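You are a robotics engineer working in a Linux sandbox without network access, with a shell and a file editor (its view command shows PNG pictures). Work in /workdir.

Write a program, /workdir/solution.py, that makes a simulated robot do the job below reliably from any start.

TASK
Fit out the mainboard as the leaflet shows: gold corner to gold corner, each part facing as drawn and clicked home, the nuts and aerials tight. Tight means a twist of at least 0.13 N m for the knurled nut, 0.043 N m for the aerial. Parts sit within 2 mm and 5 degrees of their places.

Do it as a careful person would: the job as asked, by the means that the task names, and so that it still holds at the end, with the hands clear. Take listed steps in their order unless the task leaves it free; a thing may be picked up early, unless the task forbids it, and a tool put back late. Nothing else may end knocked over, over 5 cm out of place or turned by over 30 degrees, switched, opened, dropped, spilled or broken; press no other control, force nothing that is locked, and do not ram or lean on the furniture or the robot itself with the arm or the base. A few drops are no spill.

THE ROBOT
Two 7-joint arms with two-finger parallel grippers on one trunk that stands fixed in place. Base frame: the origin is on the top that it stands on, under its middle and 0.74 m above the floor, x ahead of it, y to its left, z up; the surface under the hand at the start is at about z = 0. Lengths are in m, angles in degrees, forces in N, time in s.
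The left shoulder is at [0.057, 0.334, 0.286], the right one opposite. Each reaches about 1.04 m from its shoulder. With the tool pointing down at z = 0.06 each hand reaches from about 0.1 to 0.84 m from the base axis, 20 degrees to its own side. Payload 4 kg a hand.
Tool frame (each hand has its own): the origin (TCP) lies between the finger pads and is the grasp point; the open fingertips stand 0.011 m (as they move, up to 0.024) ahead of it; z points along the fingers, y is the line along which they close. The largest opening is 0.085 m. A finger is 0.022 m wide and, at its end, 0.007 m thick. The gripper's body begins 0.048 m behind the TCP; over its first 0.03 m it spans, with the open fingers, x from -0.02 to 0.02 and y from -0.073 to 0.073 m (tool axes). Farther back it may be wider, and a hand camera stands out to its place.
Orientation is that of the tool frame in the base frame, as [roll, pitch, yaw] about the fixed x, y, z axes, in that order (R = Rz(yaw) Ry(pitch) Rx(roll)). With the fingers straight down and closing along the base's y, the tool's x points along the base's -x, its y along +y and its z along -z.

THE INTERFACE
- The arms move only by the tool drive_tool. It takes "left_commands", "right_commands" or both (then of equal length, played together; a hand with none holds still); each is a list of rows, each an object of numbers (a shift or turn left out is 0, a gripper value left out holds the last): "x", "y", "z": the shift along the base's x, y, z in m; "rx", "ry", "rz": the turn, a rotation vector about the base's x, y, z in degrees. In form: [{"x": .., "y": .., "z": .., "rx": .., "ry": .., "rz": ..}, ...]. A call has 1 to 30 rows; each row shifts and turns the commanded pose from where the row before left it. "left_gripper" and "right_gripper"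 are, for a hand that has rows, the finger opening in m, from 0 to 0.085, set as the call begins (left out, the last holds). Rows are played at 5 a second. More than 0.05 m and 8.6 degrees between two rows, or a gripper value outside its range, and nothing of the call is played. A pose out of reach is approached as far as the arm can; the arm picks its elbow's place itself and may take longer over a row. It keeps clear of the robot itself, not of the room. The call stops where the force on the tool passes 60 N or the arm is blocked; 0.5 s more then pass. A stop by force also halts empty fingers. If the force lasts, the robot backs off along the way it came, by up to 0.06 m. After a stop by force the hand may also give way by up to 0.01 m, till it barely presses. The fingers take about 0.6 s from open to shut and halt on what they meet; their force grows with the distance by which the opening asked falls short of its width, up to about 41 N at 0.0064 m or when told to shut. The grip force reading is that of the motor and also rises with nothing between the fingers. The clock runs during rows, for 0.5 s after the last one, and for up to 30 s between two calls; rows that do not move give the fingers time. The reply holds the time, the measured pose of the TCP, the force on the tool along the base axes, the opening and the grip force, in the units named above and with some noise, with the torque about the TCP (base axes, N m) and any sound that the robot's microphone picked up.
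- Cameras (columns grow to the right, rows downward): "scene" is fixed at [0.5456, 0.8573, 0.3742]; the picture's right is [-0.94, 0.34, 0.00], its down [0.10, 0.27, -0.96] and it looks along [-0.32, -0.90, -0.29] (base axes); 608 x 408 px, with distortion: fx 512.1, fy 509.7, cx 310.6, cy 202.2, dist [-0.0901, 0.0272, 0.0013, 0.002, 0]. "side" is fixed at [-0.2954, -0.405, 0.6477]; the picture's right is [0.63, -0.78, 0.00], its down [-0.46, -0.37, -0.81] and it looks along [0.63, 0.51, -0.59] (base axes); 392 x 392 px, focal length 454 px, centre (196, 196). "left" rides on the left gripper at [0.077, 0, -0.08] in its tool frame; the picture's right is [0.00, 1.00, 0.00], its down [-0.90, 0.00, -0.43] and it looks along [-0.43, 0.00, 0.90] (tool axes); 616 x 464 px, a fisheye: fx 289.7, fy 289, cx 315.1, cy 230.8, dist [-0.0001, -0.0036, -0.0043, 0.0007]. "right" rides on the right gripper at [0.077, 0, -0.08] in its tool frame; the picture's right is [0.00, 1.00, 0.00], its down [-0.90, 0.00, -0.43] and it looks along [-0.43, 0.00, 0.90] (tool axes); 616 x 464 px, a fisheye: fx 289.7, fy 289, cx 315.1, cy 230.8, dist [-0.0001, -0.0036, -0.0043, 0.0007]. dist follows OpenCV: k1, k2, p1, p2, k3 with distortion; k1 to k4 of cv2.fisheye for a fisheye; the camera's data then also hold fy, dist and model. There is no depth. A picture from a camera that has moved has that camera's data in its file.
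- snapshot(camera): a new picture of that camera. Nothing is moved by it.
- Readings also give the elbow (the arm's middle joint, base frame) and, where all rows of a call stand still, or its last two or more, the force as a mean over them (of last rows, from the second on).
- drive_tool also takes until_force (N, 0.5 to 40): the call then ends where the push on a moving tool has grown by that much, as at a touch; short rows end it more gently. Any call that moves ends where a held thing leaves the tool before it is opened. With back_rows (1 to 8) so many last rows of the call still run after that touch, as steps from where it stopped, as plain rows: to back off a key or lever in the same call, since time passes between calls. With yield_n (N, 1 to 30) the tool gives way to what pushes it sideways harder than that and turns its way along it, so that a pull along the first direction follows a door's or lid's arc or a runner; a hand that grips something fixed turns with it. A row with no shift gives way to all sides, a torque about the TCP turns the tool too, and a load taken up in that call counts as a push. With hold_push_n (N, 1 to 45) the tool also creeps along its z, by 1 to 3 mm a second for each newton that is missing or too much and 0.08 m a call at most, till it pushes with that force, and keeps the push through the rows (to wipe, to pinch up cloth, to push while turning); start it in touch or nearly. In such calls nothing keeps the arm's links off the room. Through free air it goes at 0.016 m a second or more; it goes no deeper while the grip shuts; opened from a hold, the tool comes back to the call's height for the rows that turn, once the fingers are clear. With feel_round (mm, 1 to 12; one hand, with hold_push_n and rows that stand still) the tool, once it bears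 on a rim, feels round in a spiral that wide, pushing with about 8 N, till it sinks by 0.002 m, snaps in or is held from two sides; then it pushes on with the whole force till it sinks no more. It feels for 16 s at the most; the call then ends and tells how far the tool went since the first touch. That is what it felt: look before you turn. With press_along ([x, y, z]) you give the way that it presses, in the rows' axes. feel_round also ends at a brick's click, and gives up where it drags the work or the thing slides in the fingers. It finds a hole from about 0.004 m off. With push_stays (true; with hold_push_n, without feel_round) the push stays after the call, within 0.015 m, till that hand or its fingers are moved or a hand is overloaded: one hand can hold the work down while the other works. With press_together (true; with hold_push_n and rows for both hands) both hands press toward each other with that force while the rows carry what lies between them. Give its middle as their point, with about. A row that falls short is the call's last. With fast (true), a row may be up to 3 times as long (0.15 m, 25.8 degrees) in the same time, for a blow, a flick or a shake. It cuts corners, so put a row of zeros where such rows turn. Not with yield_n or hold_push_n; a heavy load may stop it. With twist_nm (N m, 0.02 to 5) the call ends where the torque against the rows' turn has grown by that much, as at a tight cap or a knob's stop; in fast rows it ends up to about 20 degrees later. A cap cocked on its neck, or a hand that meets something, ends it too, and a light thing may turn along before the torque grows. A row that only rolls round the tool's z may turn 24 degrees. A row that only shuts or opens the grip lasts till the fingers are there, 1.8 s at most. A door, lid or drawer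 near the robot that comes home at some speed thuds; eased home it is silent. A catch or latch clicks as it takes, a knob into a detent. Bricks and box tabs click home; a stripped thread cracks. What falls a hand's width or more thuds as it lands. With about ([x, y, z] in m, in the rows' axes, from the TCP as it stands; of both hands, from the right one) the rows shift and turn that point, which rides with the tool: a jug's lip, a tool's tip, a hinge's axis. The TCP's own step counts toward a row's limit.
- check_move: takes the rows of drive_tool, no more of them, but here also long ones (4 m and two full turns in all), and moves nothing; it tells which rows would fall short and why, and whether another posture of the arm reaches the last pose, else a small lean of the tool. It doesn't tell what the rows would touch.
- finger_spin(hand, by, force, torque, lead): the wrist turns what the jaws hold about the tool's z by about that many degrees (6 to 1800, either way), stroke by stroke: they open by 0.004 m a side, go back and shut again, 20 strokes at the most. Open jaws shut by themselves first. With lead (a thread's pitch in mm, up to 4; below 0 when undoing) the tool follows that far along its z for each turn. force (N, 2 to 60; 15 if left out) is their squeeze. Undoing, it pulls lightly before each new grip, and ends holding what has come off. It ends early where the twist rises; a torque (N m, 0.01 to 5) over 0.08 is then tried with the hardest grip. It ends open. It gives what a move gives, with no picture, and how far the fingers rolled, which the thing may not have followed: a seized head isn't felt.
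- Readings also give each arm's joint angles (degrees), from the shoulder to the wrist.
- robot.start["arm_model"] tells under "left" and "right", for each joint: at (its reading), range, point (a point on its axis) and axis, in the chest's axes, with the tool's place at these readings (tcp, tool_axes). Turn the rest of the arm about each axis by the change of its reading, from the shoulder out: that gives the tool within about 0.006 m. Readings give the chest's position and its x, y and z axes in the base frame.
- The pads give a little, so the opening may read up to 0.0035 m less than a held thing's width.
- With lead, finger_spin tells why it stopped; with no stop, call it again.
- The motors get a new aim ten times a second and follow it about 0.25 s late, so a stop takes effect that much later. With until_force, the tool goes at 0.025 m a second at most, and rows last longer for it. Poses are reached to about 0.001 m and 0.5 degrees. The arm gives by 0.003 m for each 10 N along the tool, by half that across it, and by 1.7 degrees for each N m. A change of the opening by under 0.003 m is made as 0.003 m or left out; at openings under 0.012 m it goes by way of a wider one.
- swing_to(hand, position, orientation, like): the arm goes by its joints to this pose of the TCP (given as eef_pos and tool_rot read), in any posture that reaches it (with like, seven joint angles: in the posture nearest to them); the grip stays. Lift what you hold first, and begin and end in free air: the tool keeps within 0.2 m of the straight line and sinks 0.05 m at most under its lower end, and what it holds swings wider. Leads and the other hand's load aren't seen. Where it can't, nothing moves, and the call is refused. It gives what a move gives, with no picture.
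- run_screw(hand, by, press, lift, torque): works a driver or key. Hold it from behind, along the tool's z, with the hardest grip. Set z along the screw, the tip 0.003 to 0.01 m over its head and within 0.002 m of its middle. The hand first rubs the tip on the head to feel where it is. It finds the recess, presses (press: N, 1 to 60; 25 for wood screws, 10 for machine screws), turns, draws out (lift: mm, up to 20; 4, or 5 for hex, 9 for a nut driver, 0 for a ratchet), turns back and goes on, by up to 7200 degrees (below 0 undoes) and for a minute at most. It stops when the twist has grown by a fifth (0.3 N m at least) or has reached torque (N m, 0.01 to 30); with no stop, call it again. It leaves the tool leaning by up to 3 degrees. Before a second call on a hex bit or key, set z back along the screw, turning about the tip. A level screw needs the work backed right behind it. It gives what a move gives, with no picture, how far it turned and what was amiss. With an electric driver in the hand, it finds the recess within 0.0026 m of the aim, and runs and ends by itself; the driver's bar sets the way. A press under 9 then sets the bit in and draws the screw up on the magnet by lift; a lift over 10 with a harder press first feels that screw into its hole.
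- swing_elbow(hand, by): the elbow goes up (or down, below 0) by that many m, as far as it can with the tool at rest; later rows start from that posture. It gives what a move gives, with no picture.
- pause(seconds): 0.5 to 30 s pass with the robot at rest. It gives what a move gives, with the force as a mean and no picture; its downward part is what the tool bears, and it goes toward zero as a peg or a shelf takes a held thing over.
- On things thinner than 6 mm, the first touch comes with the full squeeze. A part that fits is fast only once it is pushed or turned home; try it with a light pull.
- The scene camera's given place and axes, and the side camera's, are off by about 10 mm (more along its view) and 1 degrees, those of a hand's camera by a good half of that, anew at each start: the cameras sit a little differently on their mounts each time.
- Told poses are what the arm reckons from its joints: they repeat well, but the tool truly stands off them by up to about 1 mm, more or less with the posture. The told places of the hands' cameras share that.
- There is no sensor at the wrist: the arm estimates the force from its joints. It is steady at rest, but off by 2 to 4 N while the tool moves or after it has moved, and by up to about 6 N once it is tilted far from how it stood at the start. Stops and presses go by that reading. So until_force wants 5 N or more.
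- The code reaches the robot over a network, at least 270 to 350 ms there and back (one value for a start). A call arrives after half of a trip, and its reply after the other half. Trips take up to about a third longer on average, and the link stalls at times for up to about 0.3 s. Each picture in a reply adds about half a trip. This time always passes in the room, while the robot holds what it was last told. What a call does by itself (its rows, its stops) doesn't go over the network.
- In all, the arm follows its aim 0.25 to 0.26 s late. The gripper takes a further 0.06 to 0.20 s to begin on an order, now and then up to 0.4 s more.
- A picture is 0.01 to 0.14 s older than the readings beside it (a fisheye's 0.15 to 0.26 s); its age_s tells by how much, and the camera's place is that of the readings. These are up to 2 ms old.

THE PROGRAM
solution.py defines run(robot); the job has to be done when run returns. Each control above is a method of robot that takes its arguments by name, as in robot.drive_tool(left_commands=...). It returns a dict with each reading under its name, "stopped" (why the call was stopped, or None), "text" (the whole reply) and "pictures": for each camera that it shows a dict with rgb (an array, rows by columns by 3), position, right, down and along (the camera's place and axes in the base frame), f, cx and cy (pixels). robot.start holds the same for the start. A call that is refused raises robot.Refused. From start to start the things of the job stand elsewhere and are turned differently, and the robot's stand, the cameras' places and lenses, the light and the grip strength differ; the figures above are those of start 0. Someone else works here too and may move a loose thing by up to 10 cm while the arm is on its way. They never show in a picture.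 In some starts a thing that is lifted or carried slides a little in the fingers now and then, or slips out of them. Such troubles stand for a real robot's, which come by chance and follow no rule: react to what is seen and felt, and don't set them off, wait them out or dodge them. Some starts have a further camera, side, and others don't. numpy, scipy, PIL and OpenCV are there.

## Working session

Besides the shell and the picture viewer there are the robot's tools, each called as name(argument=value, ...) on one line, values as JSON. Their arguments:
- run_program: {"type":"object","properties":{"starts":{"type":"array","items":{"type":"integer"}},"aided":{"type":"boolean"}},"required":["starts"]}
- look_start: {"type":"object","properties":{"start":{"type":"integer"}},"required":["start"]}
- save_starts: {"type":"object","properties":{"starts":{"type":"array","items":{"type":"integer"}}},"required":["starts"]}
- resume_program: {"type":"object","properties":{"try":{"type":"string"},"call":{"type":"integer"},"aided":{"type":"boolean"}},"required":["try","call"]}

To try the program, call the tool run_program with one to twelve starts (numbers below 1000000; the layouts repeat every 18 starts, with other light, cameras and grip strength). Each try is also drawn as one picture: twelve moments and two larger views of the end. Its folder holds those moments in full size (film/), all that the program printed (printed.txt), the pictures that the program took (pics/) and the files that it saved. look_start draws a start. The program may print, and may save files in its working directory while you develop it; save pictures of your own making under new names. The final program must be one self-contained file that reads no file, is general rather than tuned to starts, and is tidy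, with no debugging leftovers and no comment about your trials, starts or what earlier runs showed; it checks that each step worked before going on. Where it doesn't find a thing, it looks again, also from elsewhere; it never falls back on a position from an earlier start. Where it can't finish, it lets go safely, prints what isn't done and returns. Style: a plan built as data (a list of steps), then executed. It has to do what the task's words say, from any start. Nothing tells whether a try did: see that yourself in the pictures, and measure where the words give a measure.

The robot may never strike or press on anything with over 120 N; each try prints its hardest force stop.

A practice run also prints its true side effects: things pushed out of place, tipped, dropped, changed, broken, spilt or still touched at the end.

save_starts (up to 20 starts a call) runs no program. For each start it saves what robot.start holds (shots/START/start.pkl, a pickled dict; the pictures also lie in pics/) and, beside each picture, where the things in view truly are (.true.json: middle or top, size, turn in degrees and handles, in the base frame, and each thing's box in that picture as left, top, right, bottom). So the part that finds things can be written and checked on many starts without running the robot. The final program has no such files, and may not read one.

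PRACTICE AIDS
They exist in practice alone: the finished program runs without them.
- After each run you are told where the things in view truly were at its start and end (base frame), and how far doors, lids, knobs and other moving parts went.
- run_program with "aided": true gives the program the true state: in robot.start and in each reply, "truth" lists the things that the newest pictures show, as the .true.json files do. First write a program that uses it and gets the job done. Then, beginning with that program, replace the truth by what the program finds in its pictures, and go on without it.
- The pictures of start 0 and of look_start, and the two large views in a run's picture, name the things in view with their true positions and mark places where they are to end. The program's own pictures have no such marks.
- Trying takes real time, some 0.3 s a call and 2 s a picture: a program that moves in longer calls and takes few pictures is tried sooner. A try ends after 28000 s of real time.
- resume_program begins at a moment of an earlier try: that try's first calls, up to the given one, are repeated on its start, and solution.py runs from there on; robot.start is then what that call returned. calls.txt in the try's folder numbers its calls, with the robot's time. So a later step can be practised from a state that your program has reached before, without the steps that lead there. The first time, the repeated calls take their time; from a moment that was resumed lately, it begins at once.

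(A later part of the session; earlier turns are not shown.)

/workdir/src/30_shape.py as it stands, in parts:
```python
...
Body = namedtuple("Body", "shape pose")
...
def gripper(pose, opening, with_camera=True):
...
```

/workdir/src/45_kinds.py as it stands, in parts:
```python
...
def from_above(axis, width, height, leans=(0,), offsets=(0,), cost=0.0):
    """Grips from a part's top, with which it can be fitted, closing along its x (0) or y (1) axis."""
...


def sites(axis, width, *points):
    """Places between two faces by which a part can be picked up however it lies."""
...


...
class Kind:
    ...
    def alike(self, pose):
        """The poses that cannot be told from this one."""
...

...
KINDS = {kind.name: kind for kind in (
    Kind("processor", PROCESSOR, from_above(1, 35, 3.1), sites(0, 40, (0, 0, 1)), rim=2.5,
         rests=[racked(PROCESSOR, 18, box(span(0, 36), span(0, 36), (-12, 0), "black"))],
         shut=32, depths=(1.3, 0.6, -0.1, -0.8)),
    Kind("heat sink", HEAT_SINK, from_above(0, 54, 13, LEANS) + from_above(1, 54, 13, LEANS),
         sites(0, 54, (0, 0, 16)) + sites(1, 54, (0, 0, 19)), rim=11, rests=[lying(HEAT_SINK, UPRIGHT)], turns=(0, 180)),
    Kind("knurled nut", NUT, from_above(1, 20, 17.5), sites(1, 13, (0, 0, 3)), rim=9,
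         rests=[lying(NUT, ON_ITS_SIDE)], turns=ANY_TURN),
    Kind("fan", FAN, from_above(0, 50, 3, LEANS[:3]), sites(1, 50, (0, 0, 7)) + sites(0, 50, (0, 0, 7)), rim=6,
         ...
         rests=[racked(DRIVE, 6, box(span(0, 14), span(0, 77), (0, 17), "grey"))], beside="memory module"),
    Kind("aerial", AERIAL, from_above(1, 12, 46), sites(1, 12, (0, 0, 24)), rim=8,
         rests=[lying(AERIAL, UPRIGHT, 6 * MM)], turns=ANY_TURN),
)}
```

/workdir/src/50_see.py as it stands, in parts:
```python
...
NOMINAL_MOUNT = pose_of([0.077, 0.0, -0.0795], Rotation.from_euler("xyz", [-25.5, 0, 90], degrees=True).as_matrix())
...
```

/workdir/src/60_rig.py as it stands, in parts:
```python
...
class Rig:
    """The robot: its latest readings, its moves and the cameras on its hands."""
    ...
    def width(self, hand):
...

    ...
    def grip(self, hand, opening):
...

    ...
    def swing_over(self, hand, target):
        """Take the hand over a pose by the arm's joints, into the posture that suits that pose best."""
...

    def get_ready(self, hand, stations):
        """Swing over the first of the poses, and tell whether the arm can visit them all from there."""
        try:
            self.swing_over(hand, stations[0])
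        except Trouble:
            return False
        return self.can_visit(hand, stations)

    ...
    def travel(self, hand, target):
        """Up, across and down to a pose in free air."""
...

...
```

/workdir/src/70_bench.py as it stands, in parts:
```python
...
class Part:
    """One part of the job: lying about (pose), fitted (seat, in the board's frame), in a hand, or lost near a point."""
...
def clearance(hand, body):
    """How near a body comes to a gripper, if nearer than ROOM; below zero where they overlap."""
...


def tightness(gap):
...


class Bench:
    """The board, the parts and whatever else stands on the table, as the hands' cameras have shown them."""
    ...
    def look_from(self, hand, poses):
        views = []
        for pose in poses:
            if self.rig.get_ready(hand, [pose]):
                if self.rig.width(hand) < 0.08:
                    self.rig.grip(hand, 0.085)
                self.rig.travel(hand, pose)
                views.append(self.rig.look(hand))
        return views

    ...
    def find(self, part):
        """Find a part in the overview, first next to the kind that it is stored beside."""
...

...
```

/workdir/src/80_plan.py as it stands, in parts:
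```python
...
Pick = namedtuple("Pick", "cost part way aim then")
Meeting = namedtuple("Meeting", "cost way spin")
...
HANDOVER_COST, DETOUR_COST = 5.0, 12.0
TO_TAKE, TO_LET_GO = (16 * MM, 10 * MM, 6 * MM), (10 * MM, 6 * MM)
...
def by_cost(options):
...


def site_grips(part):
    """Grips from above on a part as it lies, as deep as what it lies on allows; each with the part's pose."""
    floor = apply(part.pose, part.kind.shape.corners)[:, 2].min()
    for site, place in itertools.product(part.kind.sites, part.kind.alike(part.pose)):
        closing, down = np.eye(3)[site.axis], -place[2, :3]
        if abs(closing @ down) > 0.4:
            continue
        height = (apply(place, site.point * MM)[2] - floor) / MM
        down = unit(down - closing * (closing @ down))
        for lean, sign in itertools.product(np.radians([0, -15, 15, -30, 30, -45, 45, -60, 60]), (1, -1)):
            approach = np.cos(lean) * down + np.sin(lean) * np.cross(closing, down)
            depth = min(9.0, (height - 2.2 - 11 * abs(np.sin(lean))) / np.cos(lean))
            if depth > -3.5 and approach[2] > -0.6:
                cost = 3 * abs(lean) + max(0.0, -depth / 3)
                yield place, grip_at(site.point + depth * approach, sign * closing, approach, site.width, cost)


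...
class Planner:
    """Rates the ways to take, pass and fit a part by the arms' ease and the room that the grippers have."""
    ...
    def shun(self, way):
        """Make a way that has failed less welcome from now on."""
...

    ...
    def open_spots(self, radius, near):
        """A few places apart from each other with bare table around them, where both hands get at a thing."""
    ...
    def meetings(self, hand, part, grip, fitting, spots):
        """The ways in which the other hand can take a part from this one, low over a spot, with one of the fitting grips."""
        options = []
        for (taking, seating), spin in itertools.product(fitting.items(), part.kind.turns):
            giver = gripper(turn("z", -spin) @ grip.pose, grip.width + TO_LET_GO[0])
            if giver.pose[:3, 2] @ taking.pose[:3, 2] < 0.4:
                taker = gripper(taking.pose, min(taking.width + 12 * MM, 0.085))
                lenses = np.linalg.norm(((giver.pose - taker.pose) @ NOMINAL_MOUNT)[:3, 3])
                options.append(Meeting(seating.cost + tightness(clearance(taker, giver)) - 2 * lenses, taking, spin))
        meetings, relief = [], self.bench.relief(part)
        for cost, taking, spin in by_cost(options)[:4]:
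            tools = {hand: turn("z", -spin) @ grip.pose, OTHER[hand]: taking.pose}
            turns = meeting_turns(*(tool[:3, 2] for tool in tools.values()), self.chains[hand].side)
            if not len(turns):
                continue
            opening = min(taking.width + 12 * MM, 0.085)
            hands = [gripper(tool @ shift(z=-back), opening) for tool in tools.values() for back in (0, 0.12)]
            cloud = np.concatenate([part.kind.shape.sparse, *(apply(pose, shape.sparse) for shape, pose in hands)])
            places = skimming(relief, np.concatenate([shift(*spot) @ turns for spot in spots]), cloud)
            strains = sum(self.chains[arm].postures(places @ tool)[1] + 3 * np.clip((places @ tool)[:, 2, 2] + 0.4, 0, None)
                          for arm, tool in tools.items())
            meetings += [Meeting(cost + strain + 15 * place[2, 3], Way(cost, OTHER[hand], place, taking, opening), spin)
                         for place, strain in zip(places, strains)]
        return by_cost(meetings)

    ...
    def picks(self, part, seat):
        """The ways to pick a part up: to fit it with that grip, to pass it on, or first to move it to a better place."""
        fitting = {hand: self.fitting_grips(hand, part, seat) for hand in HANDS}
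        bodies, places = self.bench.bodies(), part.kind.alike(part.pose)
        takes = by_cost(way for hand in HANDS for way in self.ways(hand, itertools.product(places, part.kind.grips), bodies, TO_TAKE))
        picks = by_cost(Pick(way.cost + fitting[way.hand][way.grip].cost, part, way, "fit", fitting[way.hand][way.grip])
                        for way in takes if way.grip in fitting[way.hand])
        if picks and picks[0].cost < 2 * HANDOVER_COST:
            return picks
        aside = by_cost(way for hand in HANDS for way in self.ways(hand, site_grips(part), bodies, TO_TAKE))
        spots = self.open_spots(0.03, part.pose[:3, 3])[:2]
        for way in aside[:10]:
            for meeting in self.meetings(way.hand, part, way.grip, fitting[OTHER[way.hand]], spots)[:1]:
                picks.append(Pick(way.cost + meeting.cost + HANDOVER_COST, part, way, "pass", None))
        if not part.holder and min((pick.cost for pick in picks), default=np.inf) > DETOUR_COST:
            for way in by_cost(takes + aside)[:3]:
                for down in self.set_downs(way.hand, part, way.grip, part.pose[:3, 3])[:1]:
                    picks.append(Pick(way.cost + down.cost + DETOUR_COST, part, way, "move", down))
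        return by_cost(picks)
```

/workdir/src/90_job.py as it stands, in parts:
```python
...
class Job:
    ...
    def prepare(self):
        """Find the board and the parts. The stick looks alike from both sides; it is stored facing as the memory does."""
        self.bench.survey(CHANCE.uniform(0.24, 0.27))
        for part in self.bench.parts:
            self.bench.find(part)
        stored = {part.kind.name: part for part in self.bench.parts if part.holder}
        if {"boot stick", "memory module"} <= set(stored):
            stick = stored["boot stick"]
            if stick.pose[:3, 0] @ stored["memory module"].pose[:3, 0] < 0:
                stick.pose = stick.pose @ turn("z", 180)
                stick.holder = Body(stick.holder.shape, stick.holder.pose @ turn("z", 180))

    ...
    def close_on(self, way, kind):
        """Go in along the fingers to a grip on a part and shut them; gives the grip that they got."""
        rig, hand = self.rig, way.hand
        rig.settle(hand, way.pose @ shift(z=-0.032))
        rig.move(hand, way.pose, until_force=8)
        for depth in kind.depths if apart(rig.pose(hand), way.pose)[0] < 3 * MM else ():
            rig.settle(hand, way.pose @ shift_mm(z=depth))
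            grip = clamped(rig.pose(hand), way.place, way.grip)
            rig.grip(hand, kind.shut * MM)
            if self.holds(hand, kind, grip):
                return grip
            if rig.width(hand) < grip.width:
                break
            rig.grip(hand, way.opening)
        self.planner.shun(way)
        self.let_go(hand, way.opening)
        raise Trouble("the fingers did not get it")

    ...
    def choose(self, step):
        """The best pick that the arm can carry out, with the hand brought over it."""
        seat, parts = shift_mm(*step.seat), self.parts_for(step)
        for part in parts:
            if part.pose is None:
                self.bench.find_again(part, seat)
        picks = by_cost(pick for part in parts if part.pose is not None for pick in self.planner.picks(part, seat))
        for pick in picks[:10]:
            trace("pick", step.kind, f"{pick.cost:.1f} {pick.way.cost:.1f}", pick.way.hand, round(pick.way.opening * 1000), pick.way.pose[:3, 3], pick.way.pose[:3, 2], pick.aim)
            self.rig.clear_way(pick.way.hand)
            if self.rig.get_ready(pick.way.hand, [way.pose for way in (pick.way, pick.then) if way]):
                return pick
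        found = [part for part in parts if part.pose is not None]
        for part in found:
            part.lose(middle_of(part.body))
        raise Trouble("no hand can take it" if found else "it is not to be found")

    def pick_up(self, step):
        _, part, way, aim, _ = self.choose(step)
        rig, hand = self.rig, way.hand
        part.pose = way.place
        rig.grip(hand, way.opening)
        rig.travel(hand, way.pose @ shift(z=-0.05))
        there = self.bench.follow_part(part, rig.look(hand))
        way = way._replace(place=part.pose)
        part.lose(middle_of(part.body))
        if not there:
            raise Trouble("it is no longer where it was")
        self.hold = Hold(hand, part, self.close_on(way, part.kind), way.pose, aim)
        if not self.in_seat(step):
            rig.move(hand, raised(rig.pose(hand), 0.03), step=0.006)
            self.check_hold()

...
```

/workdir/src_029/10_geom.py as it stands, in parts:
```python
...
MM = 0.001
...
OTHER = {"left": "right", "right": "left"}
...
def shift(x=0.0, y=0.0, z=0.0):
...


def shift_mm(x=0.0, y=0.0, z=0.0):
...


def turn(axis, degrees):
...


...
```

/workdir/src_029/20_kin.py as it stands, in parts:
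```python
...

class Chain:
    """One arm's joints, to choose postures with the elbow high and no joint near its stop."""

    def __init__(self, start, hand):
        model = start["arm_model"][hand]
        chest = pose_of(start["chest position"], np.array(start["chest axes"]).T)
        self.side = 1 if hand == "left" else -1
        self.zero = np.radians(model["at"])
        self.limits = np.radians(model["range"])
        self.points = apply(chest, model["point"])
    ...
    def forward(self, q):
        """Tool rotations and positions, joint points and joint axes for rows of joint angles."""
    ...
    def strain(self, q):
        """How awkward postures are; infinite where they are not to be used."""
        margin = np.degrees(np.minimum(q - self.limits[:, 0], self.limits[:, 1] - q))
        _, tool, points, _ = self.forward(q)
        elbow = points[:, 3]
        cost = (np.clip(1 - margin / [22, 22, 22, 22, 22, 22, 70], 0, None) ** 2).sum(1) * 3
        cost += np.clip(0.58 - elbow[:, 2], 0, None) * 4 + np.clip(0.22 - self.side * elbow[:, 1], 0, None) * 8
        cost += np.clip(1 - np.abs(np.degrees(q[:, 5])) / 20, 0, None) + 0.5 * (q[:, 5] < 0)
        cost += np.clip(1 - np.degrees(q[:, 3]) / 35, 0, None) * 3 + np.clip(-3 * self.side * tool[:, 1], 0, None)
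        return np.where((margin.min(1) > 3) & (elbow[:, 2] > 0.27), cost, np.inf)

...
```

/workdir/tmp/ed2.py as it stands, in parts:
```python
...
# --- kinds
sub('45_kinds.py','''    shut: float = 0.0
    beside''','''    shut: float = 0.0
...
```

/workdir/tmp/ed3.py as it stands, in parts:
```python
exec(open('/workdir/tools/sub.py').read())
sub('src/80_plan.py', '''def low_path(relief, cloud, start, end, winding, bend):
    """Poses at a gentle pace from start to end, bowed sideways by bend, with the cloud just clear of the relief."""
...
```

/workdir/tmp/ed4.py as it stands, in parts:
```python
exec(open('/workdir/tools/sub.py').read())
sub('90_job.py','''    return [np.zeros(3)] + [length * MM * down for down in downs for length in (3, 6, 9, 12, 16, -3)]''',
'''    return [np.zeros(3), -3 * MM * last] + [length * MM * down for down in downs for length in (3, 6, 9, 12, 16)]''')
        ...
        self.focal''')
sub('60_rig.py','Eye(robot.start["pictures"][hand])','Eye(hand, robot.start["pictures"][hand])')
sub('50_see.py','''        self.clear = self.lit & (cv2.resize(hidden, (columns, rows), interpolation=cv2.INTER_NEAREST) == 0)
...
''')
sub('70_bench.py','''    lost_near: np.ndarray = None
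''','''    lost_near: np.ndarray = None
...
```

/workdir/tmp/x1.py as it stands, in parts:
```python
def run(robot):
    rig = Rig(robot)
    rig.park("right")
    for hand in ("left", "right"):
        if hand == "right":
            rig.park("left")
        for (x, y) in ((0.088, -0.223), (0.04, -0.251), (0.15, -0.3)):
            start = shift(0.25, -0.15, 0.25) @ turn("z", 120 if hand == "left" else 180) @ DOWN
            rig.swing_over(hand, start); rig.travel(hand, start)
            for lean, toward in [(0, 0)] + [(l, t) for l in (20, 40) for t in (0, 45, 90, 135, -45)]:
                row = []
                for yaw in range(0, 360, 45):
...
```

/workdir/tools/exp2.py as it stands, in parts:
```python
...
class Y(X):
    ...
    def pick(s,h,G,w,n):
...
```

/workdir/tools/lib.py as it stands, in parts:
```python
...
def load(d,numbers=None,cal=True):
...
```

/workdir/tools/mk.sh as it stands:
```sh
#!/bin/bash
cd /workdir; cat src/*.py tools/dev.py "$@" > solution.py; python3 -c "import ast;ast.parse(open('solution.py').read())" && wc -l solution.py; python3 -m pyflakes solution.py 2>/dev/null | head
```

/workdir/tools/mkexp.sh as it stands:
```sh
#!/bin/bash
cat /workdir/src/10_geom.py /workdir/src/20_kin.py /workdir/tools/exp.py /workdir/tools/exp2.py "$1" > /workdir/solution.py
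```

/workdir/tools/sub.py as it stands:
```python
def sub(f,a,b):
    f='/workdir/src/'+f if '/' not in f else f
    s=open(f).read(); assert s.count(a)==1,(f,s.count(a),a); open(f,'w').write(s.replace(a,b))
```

View /workdir/tmp/a.png

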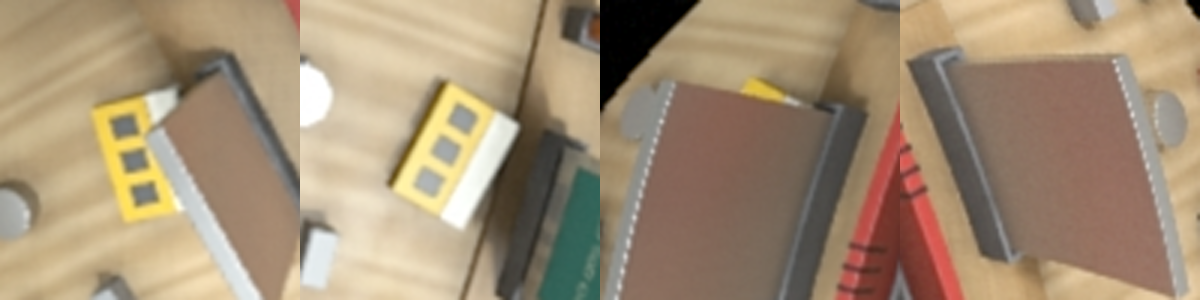

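```bash
cd /workdir && cat > tmp/ed5.py <<'EOF'
exec(open('/workdir/tools/sub.py').read())
sub('20_kin.py','''class Chain:
''','''# Points of the wrist, the camera and the fingers' links (tool frame), and how far each must keep from an arm's column.
BULGES = np.array([(0, 0, -0.1), (0, 0, -0.2), (0.077, 0, -0.08), (0, 0.06, -0.06), (0, -0.06, -0.06)])
BERTHS = np.array([0.129, 0.149, 0.078, 0.086, 0.086])


class Chain:
''')
sub('20_kin.py','''        _, tool, points, _ = self.forward(q)
        elbow = points[:, 3]
''','''        rotation, tool, points, _ = self.forward(q)
        elbow, bulges = points[:, 3], BULGES @ rotation.transpose(0, 2, 1) + tool[:, None]
        room = np.min([np.linalg.norm(bulges[..., :2] - self.points[1, :2] * [1, side], axis=2) - BERTHS for side in (1, -1)], (0, 2))
''')
sub('20_kin.py','''        return np.where((margin.min(1) > 3) & (elbow[:, 2] > 0.27), cost, np.inf)''',
'''        cost += np.clip(1 - room / 0.035, 0, None) * 4
        return np.where((margin.min(1) > 3) & (elbow[:, 2] > 0.27) & (room > -0.005), cost, np.inf)''')
sub('80_plan.py','''        spots = self.open_spots(0.03, part.pose[:3, 3])[:2]
''','''        aside = [way for k, way in enumerate(aside[:30]) if not any(np.allclose(way.pose, other.pose, atol=1e-4) for other in aside[:k])]
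        spots = self.open_spots(0.03, part.pose[:3, 3])[:2]
''')
sub('90_job.py','''                return pick
        found''','''                return pick
            self.planner.shun(pick.way)
        found''')
sub('90_job.py','''        for part in self.bench.parts:
            self.bench.find(part)
''','''        for part in self.bench.parts * 2:
            if part.pose is None:
                self.bench.find(part)
''')
EOF
python3 tmp/ed5.py && bash tools/mk.sh && cat > tmp/q3.py <<'EOF'
exec(open('/workdir/tools/lib.py').read())
def trace(*a): pass
class R: pass
def restore(d,n,s=None):
    L=pickle.load(open(f'{d}/lost{n:03d}.pkl','rb')); s=int(d.split('start')[1])
    robot=R(); robot.start=pickle.load(open(f'/workdir/shots/{s%18}/start.pkl','rb')); rig=Rig(robot); b=Bench(rig,[])
    b.board=L['board']; b.heights=L['heights']
    for name,pose,seat,holder,near,was in L['parts']:
        K=KINDS[name]; h=[r.holder for r in K.rests if r.holder]
        b.parts.append(Part(K,pose,seat,None if holder is None else Body(h[0],holder),near,None if was is None else Body(K.shape,was)))
    return b,b.parts[L['lost']],L
if __name__=='__main__':
    d='runs/031_start12'; print(glob.glob(d+'/lost*'))
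    b,p,L=restore(d,54); pl=Planner(b)
    for q in b.parts:
        if q.kind.name=='knurled nut': q.pose=q.was.pose
    for q in b.parts:
        if q.kind.name=='knurled nut':
            for k in pl.picks(q,shift_mm(-62,-42,33))[:6]: print(f'{k.cost:.1f}',k.way.hand,k.way.pose[:3,3],k.way.pose[:3,2],k.way.pose[:3,0],k.aim)
EOF
python3 tmp/q3.py
```

```text
2012 solution.py
['runs/031_start12/lost095.pkl', 'runs/031_start12/lost054.pkl', 'runs/031_start12/lost067.pkl', 'runs/031_start12/lost111.pkl', 'runs/031_start12/lost087.pkl', 'runs/031_start12/lost073.pkl', 'runs/031_start12/lost103.pkl', 'runs/031_start12/lost127.pkl', 'runs/031_start12/lost060.pkl', 'runs/031_start12/lost119.pkl']
11.5 left [ 0.04 -0.23  0.03] [-0.05 -0.5  -0.87] [ 0.09  0.86 -0.5 ] pass
13.4 right [ 0.04 -0.22  0.03] [-0.07 -0.7  -0.71] [ 0.07  0.7  -0.71] pass
14.2 left [ 0.04 -0.23  0.03] [-0.03 -0.26 -0.97] [ 0.1   0.96 -0.26] pass
14.4 right [ 0.04 -0.22  0.03] [-0.07 -0.7  -0.71] [-0.07 -0.7   0.71] pass
14.9 left [ 0.04 -0.23  0.03] [-0.05 -0.5  -0.87] [-0.09 -0.86  0.5 ] pass
17.9 left [ 0.06 -0.22  0.03] [ 0.7  -0.13 -0.71] [-0.7   0.13 -0.71] pass
18.5 left [ 0.06 -0.22  0.03] [ 0.7  -0.13 -0.71] [ 0.7  -0.13  0.71] pass
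22.1 left [ 0.05 -0.22  0.02] [ 0.85 -0.15 -0.5 ] [ 0.49 -0.09  0.87] pass
24.5 left [ 0.06 -0.22  0.03] [ 0.7  -0.13 -0.71] [-0.7   0.13 -0.71] move
24.9 left [ 0.06 -0.22  0.03] [ 0.7  -0.13 -0.71] [ 0.7  -0.13  0.71] move
29.2 left [ 0.05 -0.22  0.02] [ 0.85 -0.15 -0.5 ] [ 0.49 -0.09  0.87] move
```

```bash
cd /workdir && sed -i 's/for (x, y) in ((0.088, -0.223), (0.04, -0.251), (0.15, -0.3)):/rig.grip(hand, 0.029)\n        for (x, y) in ((0.088, -0.223),):/' tmp/x1.py && bash tools/mk.sh tmp/x1.py
```

```text
2035 solution.py
```

run_program(starts=[12], aided=true)

```text
start 12: the program ran to its end; ended at 106 s after 187 calls; force stops 0; side effects: none; picture: runs/033_start12/film.png
truly, at the start (base frame, m): mainboard test stand middle [0.274, -0.111, 0.021], turned -93.0 degrees; processor middle [0.418, -0.181, 0.021], turned -90.0 degrees; heat sink middle [0.294, -0.329, 0.019], turned -110.0 degrees; memory module middle [0.243, 0.074, 0.023], turned -90.0 degrees; memory module middle [0.243, 0.116, 0.023], turned -90.0 degrees; graphics card middle [0.412, -0.077, 0.04], turned -90.0 degrees; power module middle [0.216, 0.208, 0.005], turned -67.0 degrees; solid-state drive middle [0.223, 0.16, 0.056], turned -90.0 degrees; boot stick middle [0.309, 0.158, 0.027], turned -90.0 degrees; small fan middle [0.118, -0.044, 0.008], turned 42.0 degrees; knurled nut middle [0.04, -0.251, 0.01], turned 83.0 degrees; aerial middle [0.393, 0.12, 0.041], turned -90.0 degrees; knurled nut middle [0.088, -0.223, 0.01], turned 169.0 degrees; aerial middle [0.368, 0.164, 0.041], turned -90.0 degrees; mainboard leaflet middle [0.561, -0.107, 0.133], turned -90.0 degrees; display module middle [0.376, 0.33, 0.007], turned -90.0 degrees
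truly, at the end (base frame, m): mainboard test stand middle [0.274, -0.111, 0.021], turned -93.0 degrees; processor middle [0.418, -0.181, 0.021], turned -90.0 degrees; heat sink middle [0.294, -0.329, 0.019], turned -110.0 degrees; memory module middle [0.243, 0.074, 0.023], turned -90.0 degrees; memory module middle [0.243, 0.116, 0.023], turned -90.0 degrees; graphics card middle [0.412, -0.077, 0.04], turned -90.0 degrees; power module middle [0.216, 0.208, 0.005], turned -67.0 degrees; solid-state drive middle [0.223, 0.16, 0.056], turned -90.0 degrees; boot stick middle [0.309, 0.158, 0.027], turned -90.0 degrees; small fan middle [0.118, -0.044, 0.008], turned 42.0 degrees; knurled nut middle [0.04, -0.251, 0.01], turned 83.0 degrees; aerial middle [0.393, 0.12, 0.041], turned -90.0 degrees; knurled nut middle [0.088, -0.223, 0.01], turned 169.0 degrees; aerial middle [0.368, 0.164, 0.041], turned -90.0 degrees; mainboard leaflet middle [0.561, -0.107, 0.133], turned -90.0 degrees; upper case middle [0.393, 0.635, 0.026], turned -90.0 degrees
```

```bash
cd /workdir && grep -v '^   ' runs/033_start12/log.txt | cut -c1-400
```

```text
left 0.088 -0.223 0 0 -- 99 -- 99 -- 99 -- 99 -- 99 -- 99 -- 99 -- 99
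left 0.088 -0.223 20 0 -- 99 -- 99 -- 99 -- 99 -- 99 --  7 ok  7 -- 99
left 0.088 -0.223 20 45 ok  7 --  6 --  6 ok  6 ok  7 ok  4 ok  5 ok  6
left 0.088 -0.223 20 90 ok  7 ok  5 --  7 ok  5 ok  7 ok  4 ok  4 ok  5
left 0.088 -0.223 20 135 -- 99 --  5 -- 99 --  6 -- 99 ok  5 ok  6 --  6
left 0.088 -0.223 20 -45 -- 99 -- 99 -- 99 -- 99 -- 99 -- 99 -- 99 -- 99
left 0.088 -0.223 40 0 ok  7 -- 99 ok  6 ok 99 ok  7 ok  5 ok  6 ok 99
left 0.088 -0.223 40 45 ok  4 ok  3 ok  3 ok  3 ok  4 ok  2 ok  2 ok  4
left 0.088 -0.223 40 90 ok  4 ok  2 ok  3 ok  3 ok  4 ok  2 ok  2 ok  3
left 0.088 -0.223 40 135 --  6 --  3 ok  6 ok  5 --  7 --  3 --  3 --  4
left 0.088 -0.223 40 -45 -- 99 -- 99 -- 99 -- 99 -- 99 -- 99 -- 99 -- 99
right 0.088 -0.223 0 0 -- 99 -- 99 -- 99 -- 99 -- 99 -- 99 -- 99 -- 99
right 0.088 -0.223 20 0 -- 99 -- 99 -- 99 -- 99 -- 99 -- 99 -- 99 -- 99
right 0.088 -0.223 20 45 -- 99 -- 99 -- 99 -- 99 -- 99 -- 99 -- 99 -- 99
right 0.088 -0.223 20 90 -- 99 -- 99 -- 99 -- 99 -- 99 -- 99 -- 99 -- 99
right 0.088 -0.223 20 135 -- 99 -- 99 -- 99 -- 99 -- 99 -- 99 -- 99 -- 99
right 0.088 -0.223 20 -45 -- 99 -- 99 -- 99 -- 99 -- 99 -- 99 -- 99 -- 99
right 0.088 -0.223 40 0 ok 99 ok 99 ok 99 ok 99 ok 99 ok 99 ok 99 ok 99
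right 0.088 -0.223 40 45 ok  3 ok  2 ok  3 ok  3 ok  3 ok  1 ok  1 ok  3
right 0.088 -0.223 40 90 ok  4 ok  2 ok  3 ok  3 ok  4 ok  2 ok  2 ok  2
right 0.088 -0.223 40 135 ok  7 ok  4 --  7 ok  5 ok  7 ok  4 ok  4 ok  5
right 0.088 -0.223 40 -45 -- 99 -- 99 -- 99 -- 99 -- 99 -- 99 -- 99 -- 99
```

```bash
cd /workdir && cat > tmp/ed6.py <<'EOF'
exec(open('/workdir/tools/sub.py').read())
sub('20_kin.py','(0, 0.06, -0.06), (0, -0.06, -0.06)])','(0, 0.05, -0.06), (0, -0.05, -0.06)])')
sub('60_rig.py','''    def get_ready(self, hand, stations):
        """Swing over the first of the poses, and tell whether the arm can visit them all from there."""
        try:
            self.swing_over(hand, stations[0])
        except Trouble:
''','''    def get_ready(self, hand, stations, opening):
        """Swing over the first of the poses, open the fingers, and tell whether the arm can visit them all from there."""
        try:
            self.swing_over(hand, stations[0])
            if abs(self.width(hand) - opening) > 2 * MM:
                self.grip(hand, opening)
        except Trouble:
''')
sub('70_bench.py','''            if self.rig.get_ready(hand, [pose]):
                if self.rig.width(hand) < 0.08:
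                    self.rig.grip(hand, 0.085)
''','''            if self.rig.get_ready(hand, [pose], 0.085):
''')
sub('90_job.py','''[way.pose for way in (pick.way, pick.then) if way]):''','''[way.pose for way in (pick.way, pick.then) if way], pick.way.opening):''')
sub('90_job.py','''        rig.grip(hand, way.opening)
        rig.travel(hand, way.pose @ shift(z=-0.05))
''','''        rig.travel(hand, way.pose @ shift(z=-0.05))
''')
sub('45_kinds.py','sites(1, 13, (0, 0, 3)), rim=9,','''
         sites(1, 13, (0, 0, 3)) + sites(1, 20, (0, 0, 23)) + sites(2, 28, (0, 0, 14)), rim=9,'''.lstrip(' '))
sub('45_kinds.py','from_above(1, 20, 17.5), \n','from_above(1, 20, 17.5),\n')
sub('45_kinds.py','''from_above(1, 12, 46), sites(1, 12, (0, 0, 24)), rim=8,''','''from_above(1, 12, 46),
         sites(1, 12, (0, 0, 24), (0, 0, 10), (0, 0, 40), (0, 0, 58)) + sites(2, 70, (0, 0, 35)), rim=8,''')
sub('80_plan.py','''    for site, place in itertools.product(part.kind.sites, part.kind.alike(part.pose)):
        closing, down = np.eye(3)[site.axis], -place[2, :3]
        if abs(closing @ down) > 0.4:
            continue
''','''    for site, place in itertools.product(part.kind.sites, part.kind.alike(part.pose)[:(len(part.kind.turns) + 1) // 2]):
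        closing, down = np.eye(3)[site.axis], -place[2, :3]
        if abs(closing @ down) > 0.4 or (site.axis == 2 and not np.allclose(place, part.pose)):
            continue
''')
sub('80_plan.py','''        aside = [way for k, way in enumerate(aside[:30]) if not any(np.allclose(way.pose, other.pose, atol=1e-4) for other in aside[:k])]
''','')
sub('80_plan.py','''        for way in aside[:10]:
            for meeting in self.meetings(way.hand, part, way.grip, fitting[OTHER[way.hand]], spots)[:1]:
                picks.append(Pick(way.cost + meeting.cost + HANDOVER_COST, part, way, "pass", None))
''','''        passes = (Pick(way.cost + meeting.cost + HANDOVER_COST, part, way, "pass", None) for way in aside[:60]
                  for meeting in self.meetings(way.hand, part, way.grip, fitting[OTHER[way.hand]], spots)[:1])
        picks += itertools.islice(passes, 8)
''')
sub('80_plan.py','''            for way in by_cost(takes + aside)[:3]:''','''            for way in by_cost(takes + aside)[:5]:''')
EOF
python3 tmp/ed6.py && bash tools/mk.sh && time python3 tmp/q3.py; grep -n 'Kind("knurled' -A3 src/45_kinds.py
```

```text
2012 solution.py
['runs/031_start12/lost095.pkl', 'runs/031_start12/lost054.pkl', 'runs/031_start12/lost067.pkl', 'runs/031_start12/lost111.pkl', 'runs/031_start12/lost087.pkl', 'runs/031_start12/lost073.pkl', 'runs/031_start12/lost103.pkl', 'runs/031_start12/lost127.pkl', 'runs/031_start12/lost060.pkl', 'runs/031_start12/lost119.pkl']
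11.5 left [ 0.04 -0.23  0.03] [-0.05 -0.5  -0.87] [ 0.09  0.86 -0.5 ] pass
12.6 left [ 0.04 -0.24  0.03] [-0.07 -0.7  -0.71] [ 0.07  0.7  -0.71] pass
13.4 right [ 0.04 -0.22  0.03] [-0.07 -0.7  -0.71] [ 0.07  0.7  -0.71] pass
14.1 right [ 0.04 -0.24  0.03] [-0.07 -0.7  -0.71] [ 0.07  0.7  -0.71] pass
14.4 right [ 0.04 -0.22  0.03] [-0.07 -0.7  -0.71] [-0.07 -0.7   0.71] pass
14.5 left [ 0.04 -0.22  0.03] [-0.07 -0.7  -0.71] [ 0.07  0.7  -0.71] pass
11.0 right [ 0.09 -0.21  0.03] [-0.09 -0.49 -0.87] [ 0.15  0.85 -0.5 ] pass
11.2 left [ 0.09 -0.21  0.03] [-0.09 -0.49 -0.87] [ 0.15  0.85 -0.5 ] pass
12.1 left [ 0.09 -0.21  0.03] [-0.09 -0.49 -0.87] [-0.15 -0.85  0.5 ] pass
12.4 left [ 0.09 -0.22  0.03] [-0.05 -0.25 -0.97] [ 0.17  0.95 -0.26] pass
12.6 left [ 0.09 -0.21  0.03] [-0.13 -0.7  -0.71] [-0.13 -0.7   0.71] pass
13.1 right [ 0.09 -0.21  0.03] [-0.13 -0.7  -0.71] [ 0.13  0.7  -0.71] pass
91:    Kind("knurled nut", NUT, from_above(1, 20, 17.5),
92-         sites(1, 13, (0, 0, 3)) + sites(1, 20, (0, 0, 23)) + sites(2, 28, (0, 0, 14)), rim=9,
93-         rests=[lying(NUT, ON_ITS_SIDE)], turns=ANY_TURN),
94-    Kind("fan", FAN, from_above(0, 50, 3, LEANS[:3]), sites(1, 50, (0, 0, 7)) + sites(0, 50, (0, 0, 7)), rim=6,
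real	0m9.190s
user	0m9.366s
sys	0m0.112s
```

```bash
cd /workdir && cat > tmp/ed7.py <<'EOF'
exec(open('/workdir/tools/sub.py').read())
sub('80_plan.py','''                taker = gripper(taking.pose, min(taking.width + 12 * MM, 0.085))
                lenses = np.linalg.norm(((giver.pose - taker.pose) @ NOMINAL_MOUNT)[:3, 3])
                options.append(Meeting(seating.cost + tightness(clearance(taker, giver)) - 2 * lenses, taking, spin))
''','''                gap = min(clearance(gripper(taking.pose, min(taking.width + spare, 0.085)), gripper(giver, grip.width + spare))
                          for spare in (0, TO_LET_GO[0]))
                lenses = np.linalg.norm(((giver - taking.pose) @ NOMINAL_MOUNT)[:3, 3])
                options.append(Meeting(seating.cost + (tightness(gap) if gap > MM else np.inf) - 2 * lenses, taking, spin))
''')
sub('80_plan.py','''            giver = gripper(turn("z", -spin) @ grip.pose, grip.width + TO_LET_GO[0])
            if giver.pose[:3, 2] @ taking.pose[:3, 2] < 0.4:
''','''            giver = turn("z", -spin) @ grip.pose
            if giver[:3, 2] @ taking.pose[:3, 2] < 0.4:
''')
EOF
python3 tmp/ed7.py && bash tools/mk.sh && time python3 tmp/q3.py;  python3 tmp/p6.py 19 23
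```

```text
2013 solution.py
['runs/031_start12/lost095.pkl', 'runs/031_start12/lost054.pkl', 'runs/031_start12/lost067.pkl', 'runs/031_start12/lost111.pkl', 'runs/031_start12/lost087.pkl', 'runs/031_start12/lost073.pkl', 'runs/031_start12/lost103.pkl', 'runs/031_start12/lost127.pkl', 'runs/031_start12/lost060.pkl', 'runs/031_start12/lost119.pkl']
11.7 left [ 0.04 -0.23  0.03] [-0.05 -0.5  -0.87] [ 0.09  0.86 -0.5 ] pass
13.5 right [ 0.04 -0.22  0.03] [-0.07 -0.7  -0.71] [ 0.07  0.7  -0.71] pass
14.4 right [ 0.04 -0.22  0.03] [-0.07 -0.7  -0.71] [-0.07 -0.7   0.71] pass
14.4 left [ 0.04 -0.23  0.03] [-0.03 -0.26 -0.97] [ 0.1   0.96 -0.26] pass
14.5 left [ 0.04 -0.22  0.03] [-0.07 -0.7  -0.71] [ 0.07  0.7  -0.71] pass
15.0 left [ 0.04 -0.23  0.03] [-0.05 -0.5  -0.87] [-0.09 -0.86  0.5 ] pass
17.1 right [ 0.06 -0.22  0.03] [ 0.7  -0.13 -0.71] [-0.7   0.13 -0.71] pass
17.1 left [ 0.06 -0.22  0.03] [ 0.7  -0.13 -0.71] [-0.7   0.13 -0.71] pass
17.2 left [ 0.09 -0.21  0.03] [-0.09 -0.49 -0.87] [ 0.15  0.85 -0.5 ] move
17.7 left [ 0.06 -0.22  0.03] [ 0.7  -0.13 -0.71] [ 0.7  -0.13  0.71] pass
18.0 left [ 0.09 -0.22  0.03] [-0.05 -0.25 -0.97] [ 0.17  0.95 -0.26] move
18.7 left [ 0.09 -0.21  0.03] [-0.09 -0.49 -0.87] [-0.15 -0.85  0.5 ] move
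1 pr fr2.4 h5/7 | he fl4.4 h6/7 | kn pr8.0 M[41  6  7] h6/8 | kn pr7.3 M[41  6  7] h6/8 | fa fr1.0 h6/11 | me fl1.3 h5/7 | me fl9.3 h5/7 | po pl6.6 M[47 10  7] h5/7 | gr fr1.9 h6/7 | dr fl1.5 h4/6 | bo fl0.9 h6/10 | ae fl1.2 h6/9 | ae fl0.7 h6/8 33s
5 pr fr2.3 h5/7 | he fl2.5 h5/7 | kn pr7.7 M[34  0  9] h6/8 | kn pr7.2 M[34  0  8] h5/8 | fa fr0.8 h5/10 | me fr2.4 h8/9 | me fl8.8 h7/9 | po pl7.1 M[34  0  7] h4/6 | gr fl0.9 h7/9 | dr fl3.9 h7/9 | bo fl2.9 h6/9 | ae fl0.9 h5/8 | ae fl0.2 h5/8 32s
real	0m13.646s
user	0m13.674s
sys	0m0.098s
```

run_program(starts=[12,13,14,15,16,17], aided=true)

```text
start 12: the program ran to its end; ended at 1367 s after 587 calls; force stops 0; side effects: pc nut1 is still touched; picture: runs/034_start12/film.png
truly, at the start (base frame, m): mainboard test stand middle [0.274, -0.111, 0.021], turned -93.0 degrees; processor middle [0.418, -0.181, 0.021], turned -90.0 degrees; heat sink middle [0.294, -0.329, 0.019], turned -110.0 degrees; memory module middle [0.243, 0.074, 0.023], turned -90.0 degrees; memory module middle [0.243, 0.116, 0.023], turned -90.0 degrees; graphics card middle [0.412, -0.077, 0.04], turned -90.0 degrees; power module middle [0.216, 0.208, 0.005], turned -67.0 degrees; solid-state drive middle [0.223, 0.16, 0.056], turned -90.0 degrees; boot stick middle [0.309, 0.158, 0.027], turned -90.0 degrees; small fan middle [0.118, -0.044, 0.008], turned 42.0 degrees; knurled nut middle [0.04, -0.251, 0.01], turned 83.0 degrees; aerial middle [0.393, 0.12, 0.041], turned -90.0 degrees; knurled nut middle [0.088, -0.223, 0.01], turned 169.0 degrees; aerial middle [0.368, 0.164, 0.041], turned -90.0 degrees; mainboard leaflet middle [0.561, -0.107, 0.133], turned -90.0 degrees; display module middle [0.376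, 0.33, 0.007], turned -90.0 degrees
truly, at the end (base frame, m): mainboard test stand middle [0.273, -0.111, 0.021], turned -93.0 degrees; processor middle [0.292, -0.05, 0.025], turned -93.0 degrees; heat sink middle [0.292, -0.05, 0.047], turned -93.0 degrees; memory module middle [0.243, 0.074, 0.023], turned -90.0 degrees; memory module middle [0.243, 0.116, 0.023], turned -90.0 degrees; graphics card middle [0.412, -0.077, 0.04], turned -90.0 degrees; power module middle [0.216, 0.208, 0.005], turned -67.0 degrees; solid-state drive middle [0.223, 0.16, 0.056], turned -90.0 degrees; boot stick middle [0.309, 0.158, 0.027], turned -90.0 degrees; small fan middle [0.118, -0.044, 0.008], turned 42.0 degrees; knurled nut middle [0.234, -0.047, 0.047], turned 61.0 degrees; aerial middle [0.393, 0.12, 0.041], turned -90.0 degrees; knurled nut middle [0.4, 0.057, 0.31], turned 6.0 degrees; aerial middle [0.368, 0.164, 0.041], turned -90.0 degrees; mainboard leaflet middle [0.561, -0.107, 0.133], turned -90.0 degrees; upper case middle [0.393, 0.635, 0.026], turned -90.0 degrees
knurled nut: the hands cannot meet
knurled nut: stopped in row 7 (right hand): the held thing left the tool
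knurled nut: it cannot be taken there with this grip
knurled nut: it cannot be taken there with this grip
knurled nut: it cannot be taken there with this grip
knurled nut: it cannot be taken there with this grip
knurled nut: it cannot be taken there with this grip
Not done: knurled nut, fan, memory module, memory module, power module, graphics card, drive, boot stick, aerial, aerial

start 13: the program ran to its end; ended at 2185 s after 827 calls; force stops 0; side effects: none; picture: runs/034_start13/film.png
truly, at the start (base frame, m): mainboard test stand middle [0.324, 0.04, 0.021], turned -87.0 degrees; processor middle [0.469, -0.034, 0.021], turned -91.0 degrees; heat sink middle [0.134, -0.133, 0.019], turned -12.0 degrees; memory module middle [0.293, 0.224, 0.023], turned -90.0 degrees; memory module middle [0.293, 0.266, 0.023], turned -90.0 degrees; graphics card middle [0.462, 0.073, 0.04], turned -90.0 degrees; power module middle [0.152, 0.147, 0.005], turned -130.0 degrees; solid-state drive middle [0.273, 0.31, 0.056], turned -90.0 degrees; boot stick middle [0.359, 0.308, 0.027], turned -90.0 degrees; small fan middle [0.133, 0.033, 0.008], turned -121.0 degrees; knurled nut middle [0.293, -0.254, 0.01], turned -8.0 degrees; aerial middle [0.443, 0.27, 0.041], turned -90.0 degrees; knurled nut middle [0.488, -0.221, 0.01], turned -81.0 degrees; aerial middle [0.418, 0.314, 0.041], turned -90.0 degrees; mainboard leaflet middle [0.621, 0.103, 0.133], turned -90.0 degrees; timer knob middle [0.298, 0.427, 0.007], turned -90.0 degrees
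truly, at the end (base frame, m): mainboard test stand middle [0.323, 0.041, 0.021], turned -87.0 degrees; processor middle [0.335, 0.103, 0.025], turned -87.0 degrees; heat sink middle [0.336, 0.104, 0.047], turned -86.0 degrees; memory module middle [0.335, 0.042, 0.037], turned -87.0 degrees; memory module middle [0.336, 0.017, 0.037], turned -87.0 degrees; graphics card middle [0.241, 0.09, 0.054], turned -87.0 degrees; power module middle [0.361, -0.02, 0.039], turned -87.0 degrees; solid-state drive middle [0.369, -0.067, 0.06], turned -87.0 degrees; boot stick middle [0.274, -0.072, 0.043], turned -87.0 degrees; small fan middle [0.336, 0.104, 0.067], turned -177.0 degrees; knurled nut middle [0.393, 0.107, 0.047], turned -145.0 degrees; aerial middle [0.379, 0.158, 0.069], turned 94.0 degrees; knurled nut middle [0.278, 0.1, 0.047], turned 7.0 degrees; aerial middle [0.305, 0.154, 0.069], turned -112.0 degrees; transformer middle [0.363, 0.587, 0.019], turned -90.0 degrees; air filter middle [0.298, 0.54, 0.01], turned -90.0 degrees
All parts are fitted.

start 14: the program ran to its end; ended at 2088 s after 814 calls; force stops 0; side effects: none; picture: runs/034_start14/film.png
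truly, at the start (base frame, m): mainboard test stand middle [0.319, -0.058, 0.021], turned -89.0 degrees; processor middle [0.468, -0.131, 0.021], turned -90.0 degrees; heat sink middle [0.288, -0.258, 0.019], turned -94.0 degrees; memory module middle [0.293, 0.124, 0.023], turned -90.0 degrees; memory module middle [0.293, 0.166, 0.023], turned -90.0 degrees; graphics card middle [0.462, -0.027, 0.04], turned -90.0 degrees; power module middle [0.535, 0.251, 0.005], turned -21.0 degrees; solid-state drive middle [0.273, 0.21, 0.056], turned -90.0 degrees; boot stick middle [0.359, 0.208, 0.027], turned -90.0 degrees; small fan middle [0.402, -0.358, 0.008], turned -61.0 degrees; knurled nut middle [0.157, -0.265, 0.01], turned -172.0 degrees; aerial middle [0.443, 0.17, 0.041], turned -90.0 degrees; knurled nut middle [0.181, -0.207, 0.01], turned 9.0 degrees; aerial middle [0.418, 0.214, 0.041], turned -90.0 degrees; mainboard leaflet middle [0.617, -0.078, 0.133], turned -88.0 degrees; timer knob middle [0.298, 0.327, 0.007], turned -90.0 degrees
truly, at the end (base frame, m): mainboard test stand middle [0.319, -0.058, 0.021], turned -89.0 degrees; processor middle [0.333, 0.005, 0.025], turned -89.0 degrees; heat sink middle [0.333, 0.005, 0.047], turned -89.0 degrees; memory module middle [0.331, -0.058, 0.037], turned -89.0 degrees; memory module middle [0.331, -0.083, 0.037], turned -89.0 degrees; graphics card middle [0.238, -0.007, 0.054], turned -89.0 degrees; power module middle [0.355, -0.12, 0.039], turned -89.0 degrees; solid-state drive middle [0.361, -0.167, 0.06], turned -89.0 degrees; boot stick middle [0.266, -0.169, 0.043], turned -89.0 degrees; small fan middle [0.333, 0.005, 0.067], turned -178.0 degrees; knurled nut middle [0.391, 0.006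, 0.047], turned -169.0 degrees; aerial middle [0.378, 0.058, 0.069], turned -150.0 degrees; knurled nut middle [0.275, 0.003, 0.047], turned 33.0 degrees; aerial middle [0.304, 0.056, 0.069], turned 62.0 degrees; transformer middle [0.363, 0.487, 0.019], turned -90.0 degrees; relay middle [0.298, 0.497, 0.01], turned -90.0 degrees
All parts are fitted.

start 15: the program ran to its end; ended at 2190 s after 834 calls; force stops 0; side effects: none; picture: runs/034_start15/film.png
truly, at the start (base frame, m): mainboard test stand middle [0.249, 0.038, 0.021], turned 5.0 degrees; processor middle [0.468, -0.031, 0.021], turned -90.0 degrees; heat sink middle [0.111, -0.166, 0.019], turned -55.0 degrees; memory module middle [0.293, 0.224, 0.023], turned -90.0 degrees; memory module middle [0.293, 0.266, 0.023], turned -90.0 degrees; graphics card middle [0.462, 0.073, 0.04], turned -90.0 degrees; power module middle [0.566, 0.32, 0.005], turned -96.0 degrees; solid-state drive middle [0.273, 0.31, 0.056], turned -90.0 degrees; boot stick middle [0.359, 0.308, 0.027], turned -90.0 degrees; small fan middle [0.453, -0.204, 0.008], turned 136.0 degrees; knurled nut middle [0.364, -0.105, 0.01], turned 58.0 degrees; aerial middle [0.443, 0.27, 0.041], turned -90.0 degrees; knurled nut middle [0.244, -0.112, 0.01], turned -159.0 degrees; aerial middle [0.418, 0.314, 0.041], turned -90.0 degrees; mainboard leaflet middle [0.615, 0.025, 0.133], turned -93.0 degrees; display module middle [0.426, 0.48, 0.007], turned -90.0 degrees
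truly, at the end (base frame, m): mainboard test stand middle [0.249, 0.038, 0.021], turned 5.0 degrees; processor middle [0.185, 0.048, 0.025], turned 5.0 degrees; heat sink middle [0.185, 0.048, 0.047], turned -175.0 degrees; memory module middle [0.248, 0.05, 0.037], turned 5.0 degrees; memory module middle [0.293, 0.266, 0.023], turned -90.0 degrees; graphics card middle [0.462, 0.073, 0.04], turned -90.0 degrees; power module middle [0.566, 0.32, 0.005], turned -96.0 degrees; solid-state drive middle [0.273, 0.31, 0.056], turned -90.0 degrees; boot stick middle [0.359, 0.308, 0.027], turned -90.0 degrees; small fan middle [0.185, 0.048, 0.067], turned -174.0 degrees; knurled nut middle [0.191, -0.009, 0.047], turned 12.0 degrees; aerial middle [0.443, 0.27, 0.041], turned -90.0 degrees; knurled nut middle [0.18, 0.106, 0.047], turned -117.0 degrees; aerial middle [0.418, 0.314, 0.041], turned -90.0 degrees; transformer middle [0.363, 0.587, 0.019], turned -90.0 degrees; air filter middle [0.298, 0.54, 0.01], turned -90.0 degrees
memory module: no hand can take it
memory module: no hand can take it
memory module: no hand can take it
memory module: no hand can take it
memory module: no hand can take it
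memory module: no hand can take it
memory module: no hand can take it
Not done: memory module, power module, graphics card, drive, boot stick, aerial, aerial

start 16: the program ran to its end; ended at 2197 s after 853 calls; force stops 0; side effects: none; picture: runs/034_start16/film.png
truly, at the start (base frame, m): mainboard test stand middle [0.318, 0.039, 0.021], turned -91.0 degrees; processor middle [0.468, -0.031, 0.021], turned -90.0 degrees; heat sink middle [0.202, -0.166, 0.019], turned -113.0 degrees; memory module middle [0.293, 0.224, 0.023], turned -90.0 degrees; memory module middle [0.293, 0.266, 0.023], turned -90.0 degrees; graphics card middle [0.462, 0.073, 0.04], turned -90.0 degrees; power module middle [0.567, 0.365, 0.005], turned -176.0 degrees; solid-state drive middle [0.273, 0.31, 0.056], turned -90.0 degrees; boot stick middle [0.359, 0.308, 0.027], turned -90.0 degrees; small fan middle [0.389, -0.197, 0.008], turned 161.0 degrees; knurled nut middle [0.159, -0.083, 0.01], turned -170.0 degrees; aerial middle [0.443, 0.27, 0.041], turned -90.0 degrees; knurled nut middle [0.151, -0.254, 0.01], turned 180.0 degrees; aerial middle [0.418, 0.314, 0.041], turned -90.0 degrees; mainboard leaflet middle [0.607, -0.009, 0.133], turned -90.0 degrees; torn diaphragm middle [0.328, -0.308, 0.007], turned -90.0 degrees
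truly, at the end (base frame, m): mainboard test stand middle [0.318, 0.039, 0.021], turned -91.0 degrees; processor middle [0.335, 0.101, 0.025], turned -91.0 degrees; heat sink middle [0.335, 0.102, 0.047], turned -91.0 degrees; memory module middle [0.33, 0.039, 0.037], turned -91.0 degrees; memory module middle [0.33, 0.014, 0.037], turned -91.0 degrees; graphics card middle [0.24, 0.093, 0.054], turned -91.0 degrees; power module middle [0.353, -0.024, 0.039], turned -91.0 degrees; solid-state drive middle [0.357, -0.071, 0.06], turned -91.0 degrees; boot stick middle [0.262, -0.07, 0.043], turned -91.0 degrees; small fan middle [0.335, 0.102, 0.067], turned 179.0 degrees; knurled nut middle [0.277, 0.102, 0.047], turned -30.0 degrees; aerial middle [0.381, 0.152, 0.069], turned 68.0 degrees; knurled nut middle [0.393, 0.1, 0.047], turned -169.0 degrees; aerial middle [0.307, 0.153, 0.069], turned -28.0 degrees; transformer middle [0.363, 0.587, 0.019], turned -90.0 degrees; air filter middle [0.298, 0.54, 0.01], turned -90.0 degrees
All parts are fitted.

start 17: the program ran to its end; ended at 2329 s after 907 calls; force stops 0; side effects: none; picture: runs/034_start17/film.png
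truly, at the start (base frame, m): mainboard test stand middle [0.26, 0.095, 0.021], turned -89.0 degrees; processor middle [0.418, 0.019, 0.021], turned -90.0 degrees; heat sink middle [0.21, -0.15, 0.019], turned -79.0 degrees; memory module middle [0.243, 0.274, 0.023], turned -90.0 degrees; memory module middle [0.243, 0.316, 0.023], turned -90.0 degrees; graphics card middle [0.412, 0.123, 0.04], turned -90.0 degrees; power module middle [0.4, 0.449, 0.005], turned -109.0 degrees; solid-state drive middle [0.223, 0.36, 0.056], turned -90.0 degrees; boot stick middle [0.309, 0.358, 0.027], turned -90.0 degrees; small fan middle [0.41, -0.104, 0.008], turned 83.0 degrees; knurled nut middle [0.32, -0.137, 0.01], turned 130.0 degrees; aerial middle [0.393, 0.32, 0.041], turned -90.0 degrees; knurled nut middle [0.13, 0.082, 0.01], turned 39.0 degrees; aerial middle [0.368, 0.364, 0.041], turned -90.0 degrees; mainboard leaflet middle [0.571, 0.135, 0.133], turned -89.0 degrees; display module middle [0.376, 0.53, 0.007], turned -90.0 degrees
truly, at the end (base frame, m): mainboard test stand middle [0.26, 0.096, 0.021], turned -89.0 degrees; processor middle [0.275, 0.158, 0.025], turned -89.0 degrees; heat sink middle [0.275, 0.158, 0.047], turned 91.0 degrees; memory module middle [0.272, 0.096, 0.037], turned -89.0 degrees; memory module middle [0.272, 0.071, 0.037], turned -89.0 degrees; graphics card middle [0.18, 0.148, 0.054], turned -89.0 degrees; power module middle [0.296, 0.034, 0.039], turned -89.0 degrees; solid-state drive middle [0.302, -0.013, 0.06], turned -89.0 degrees; boot stick middle [0.207, -0.015, 0.043], turned -90.0 degrees; small fan middle [0.275, 0.158, 0.067], turned -179.0 degrees; knurled nut middle [0.332, 0.159, 0.047], turned -27.0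 degrees; aerial middle [0.245, 0.21, 0.069], turned -122.0 degrees; knurled nut middle [0.216, 0.157, 0.047], turned 8.0 degrees; aerial middle [0.319, 0.211, 0.069], turned 70.0 degrees; small pump middle [0.313, 0.535, 0.018], turned -90.0 degrees; transformer middle [0.313, 0.637, 0.019], turned -90.0 degrees
knurled nut: stopped in row 15 (left hand): the held thing left the tool
All parts are fitted.
```

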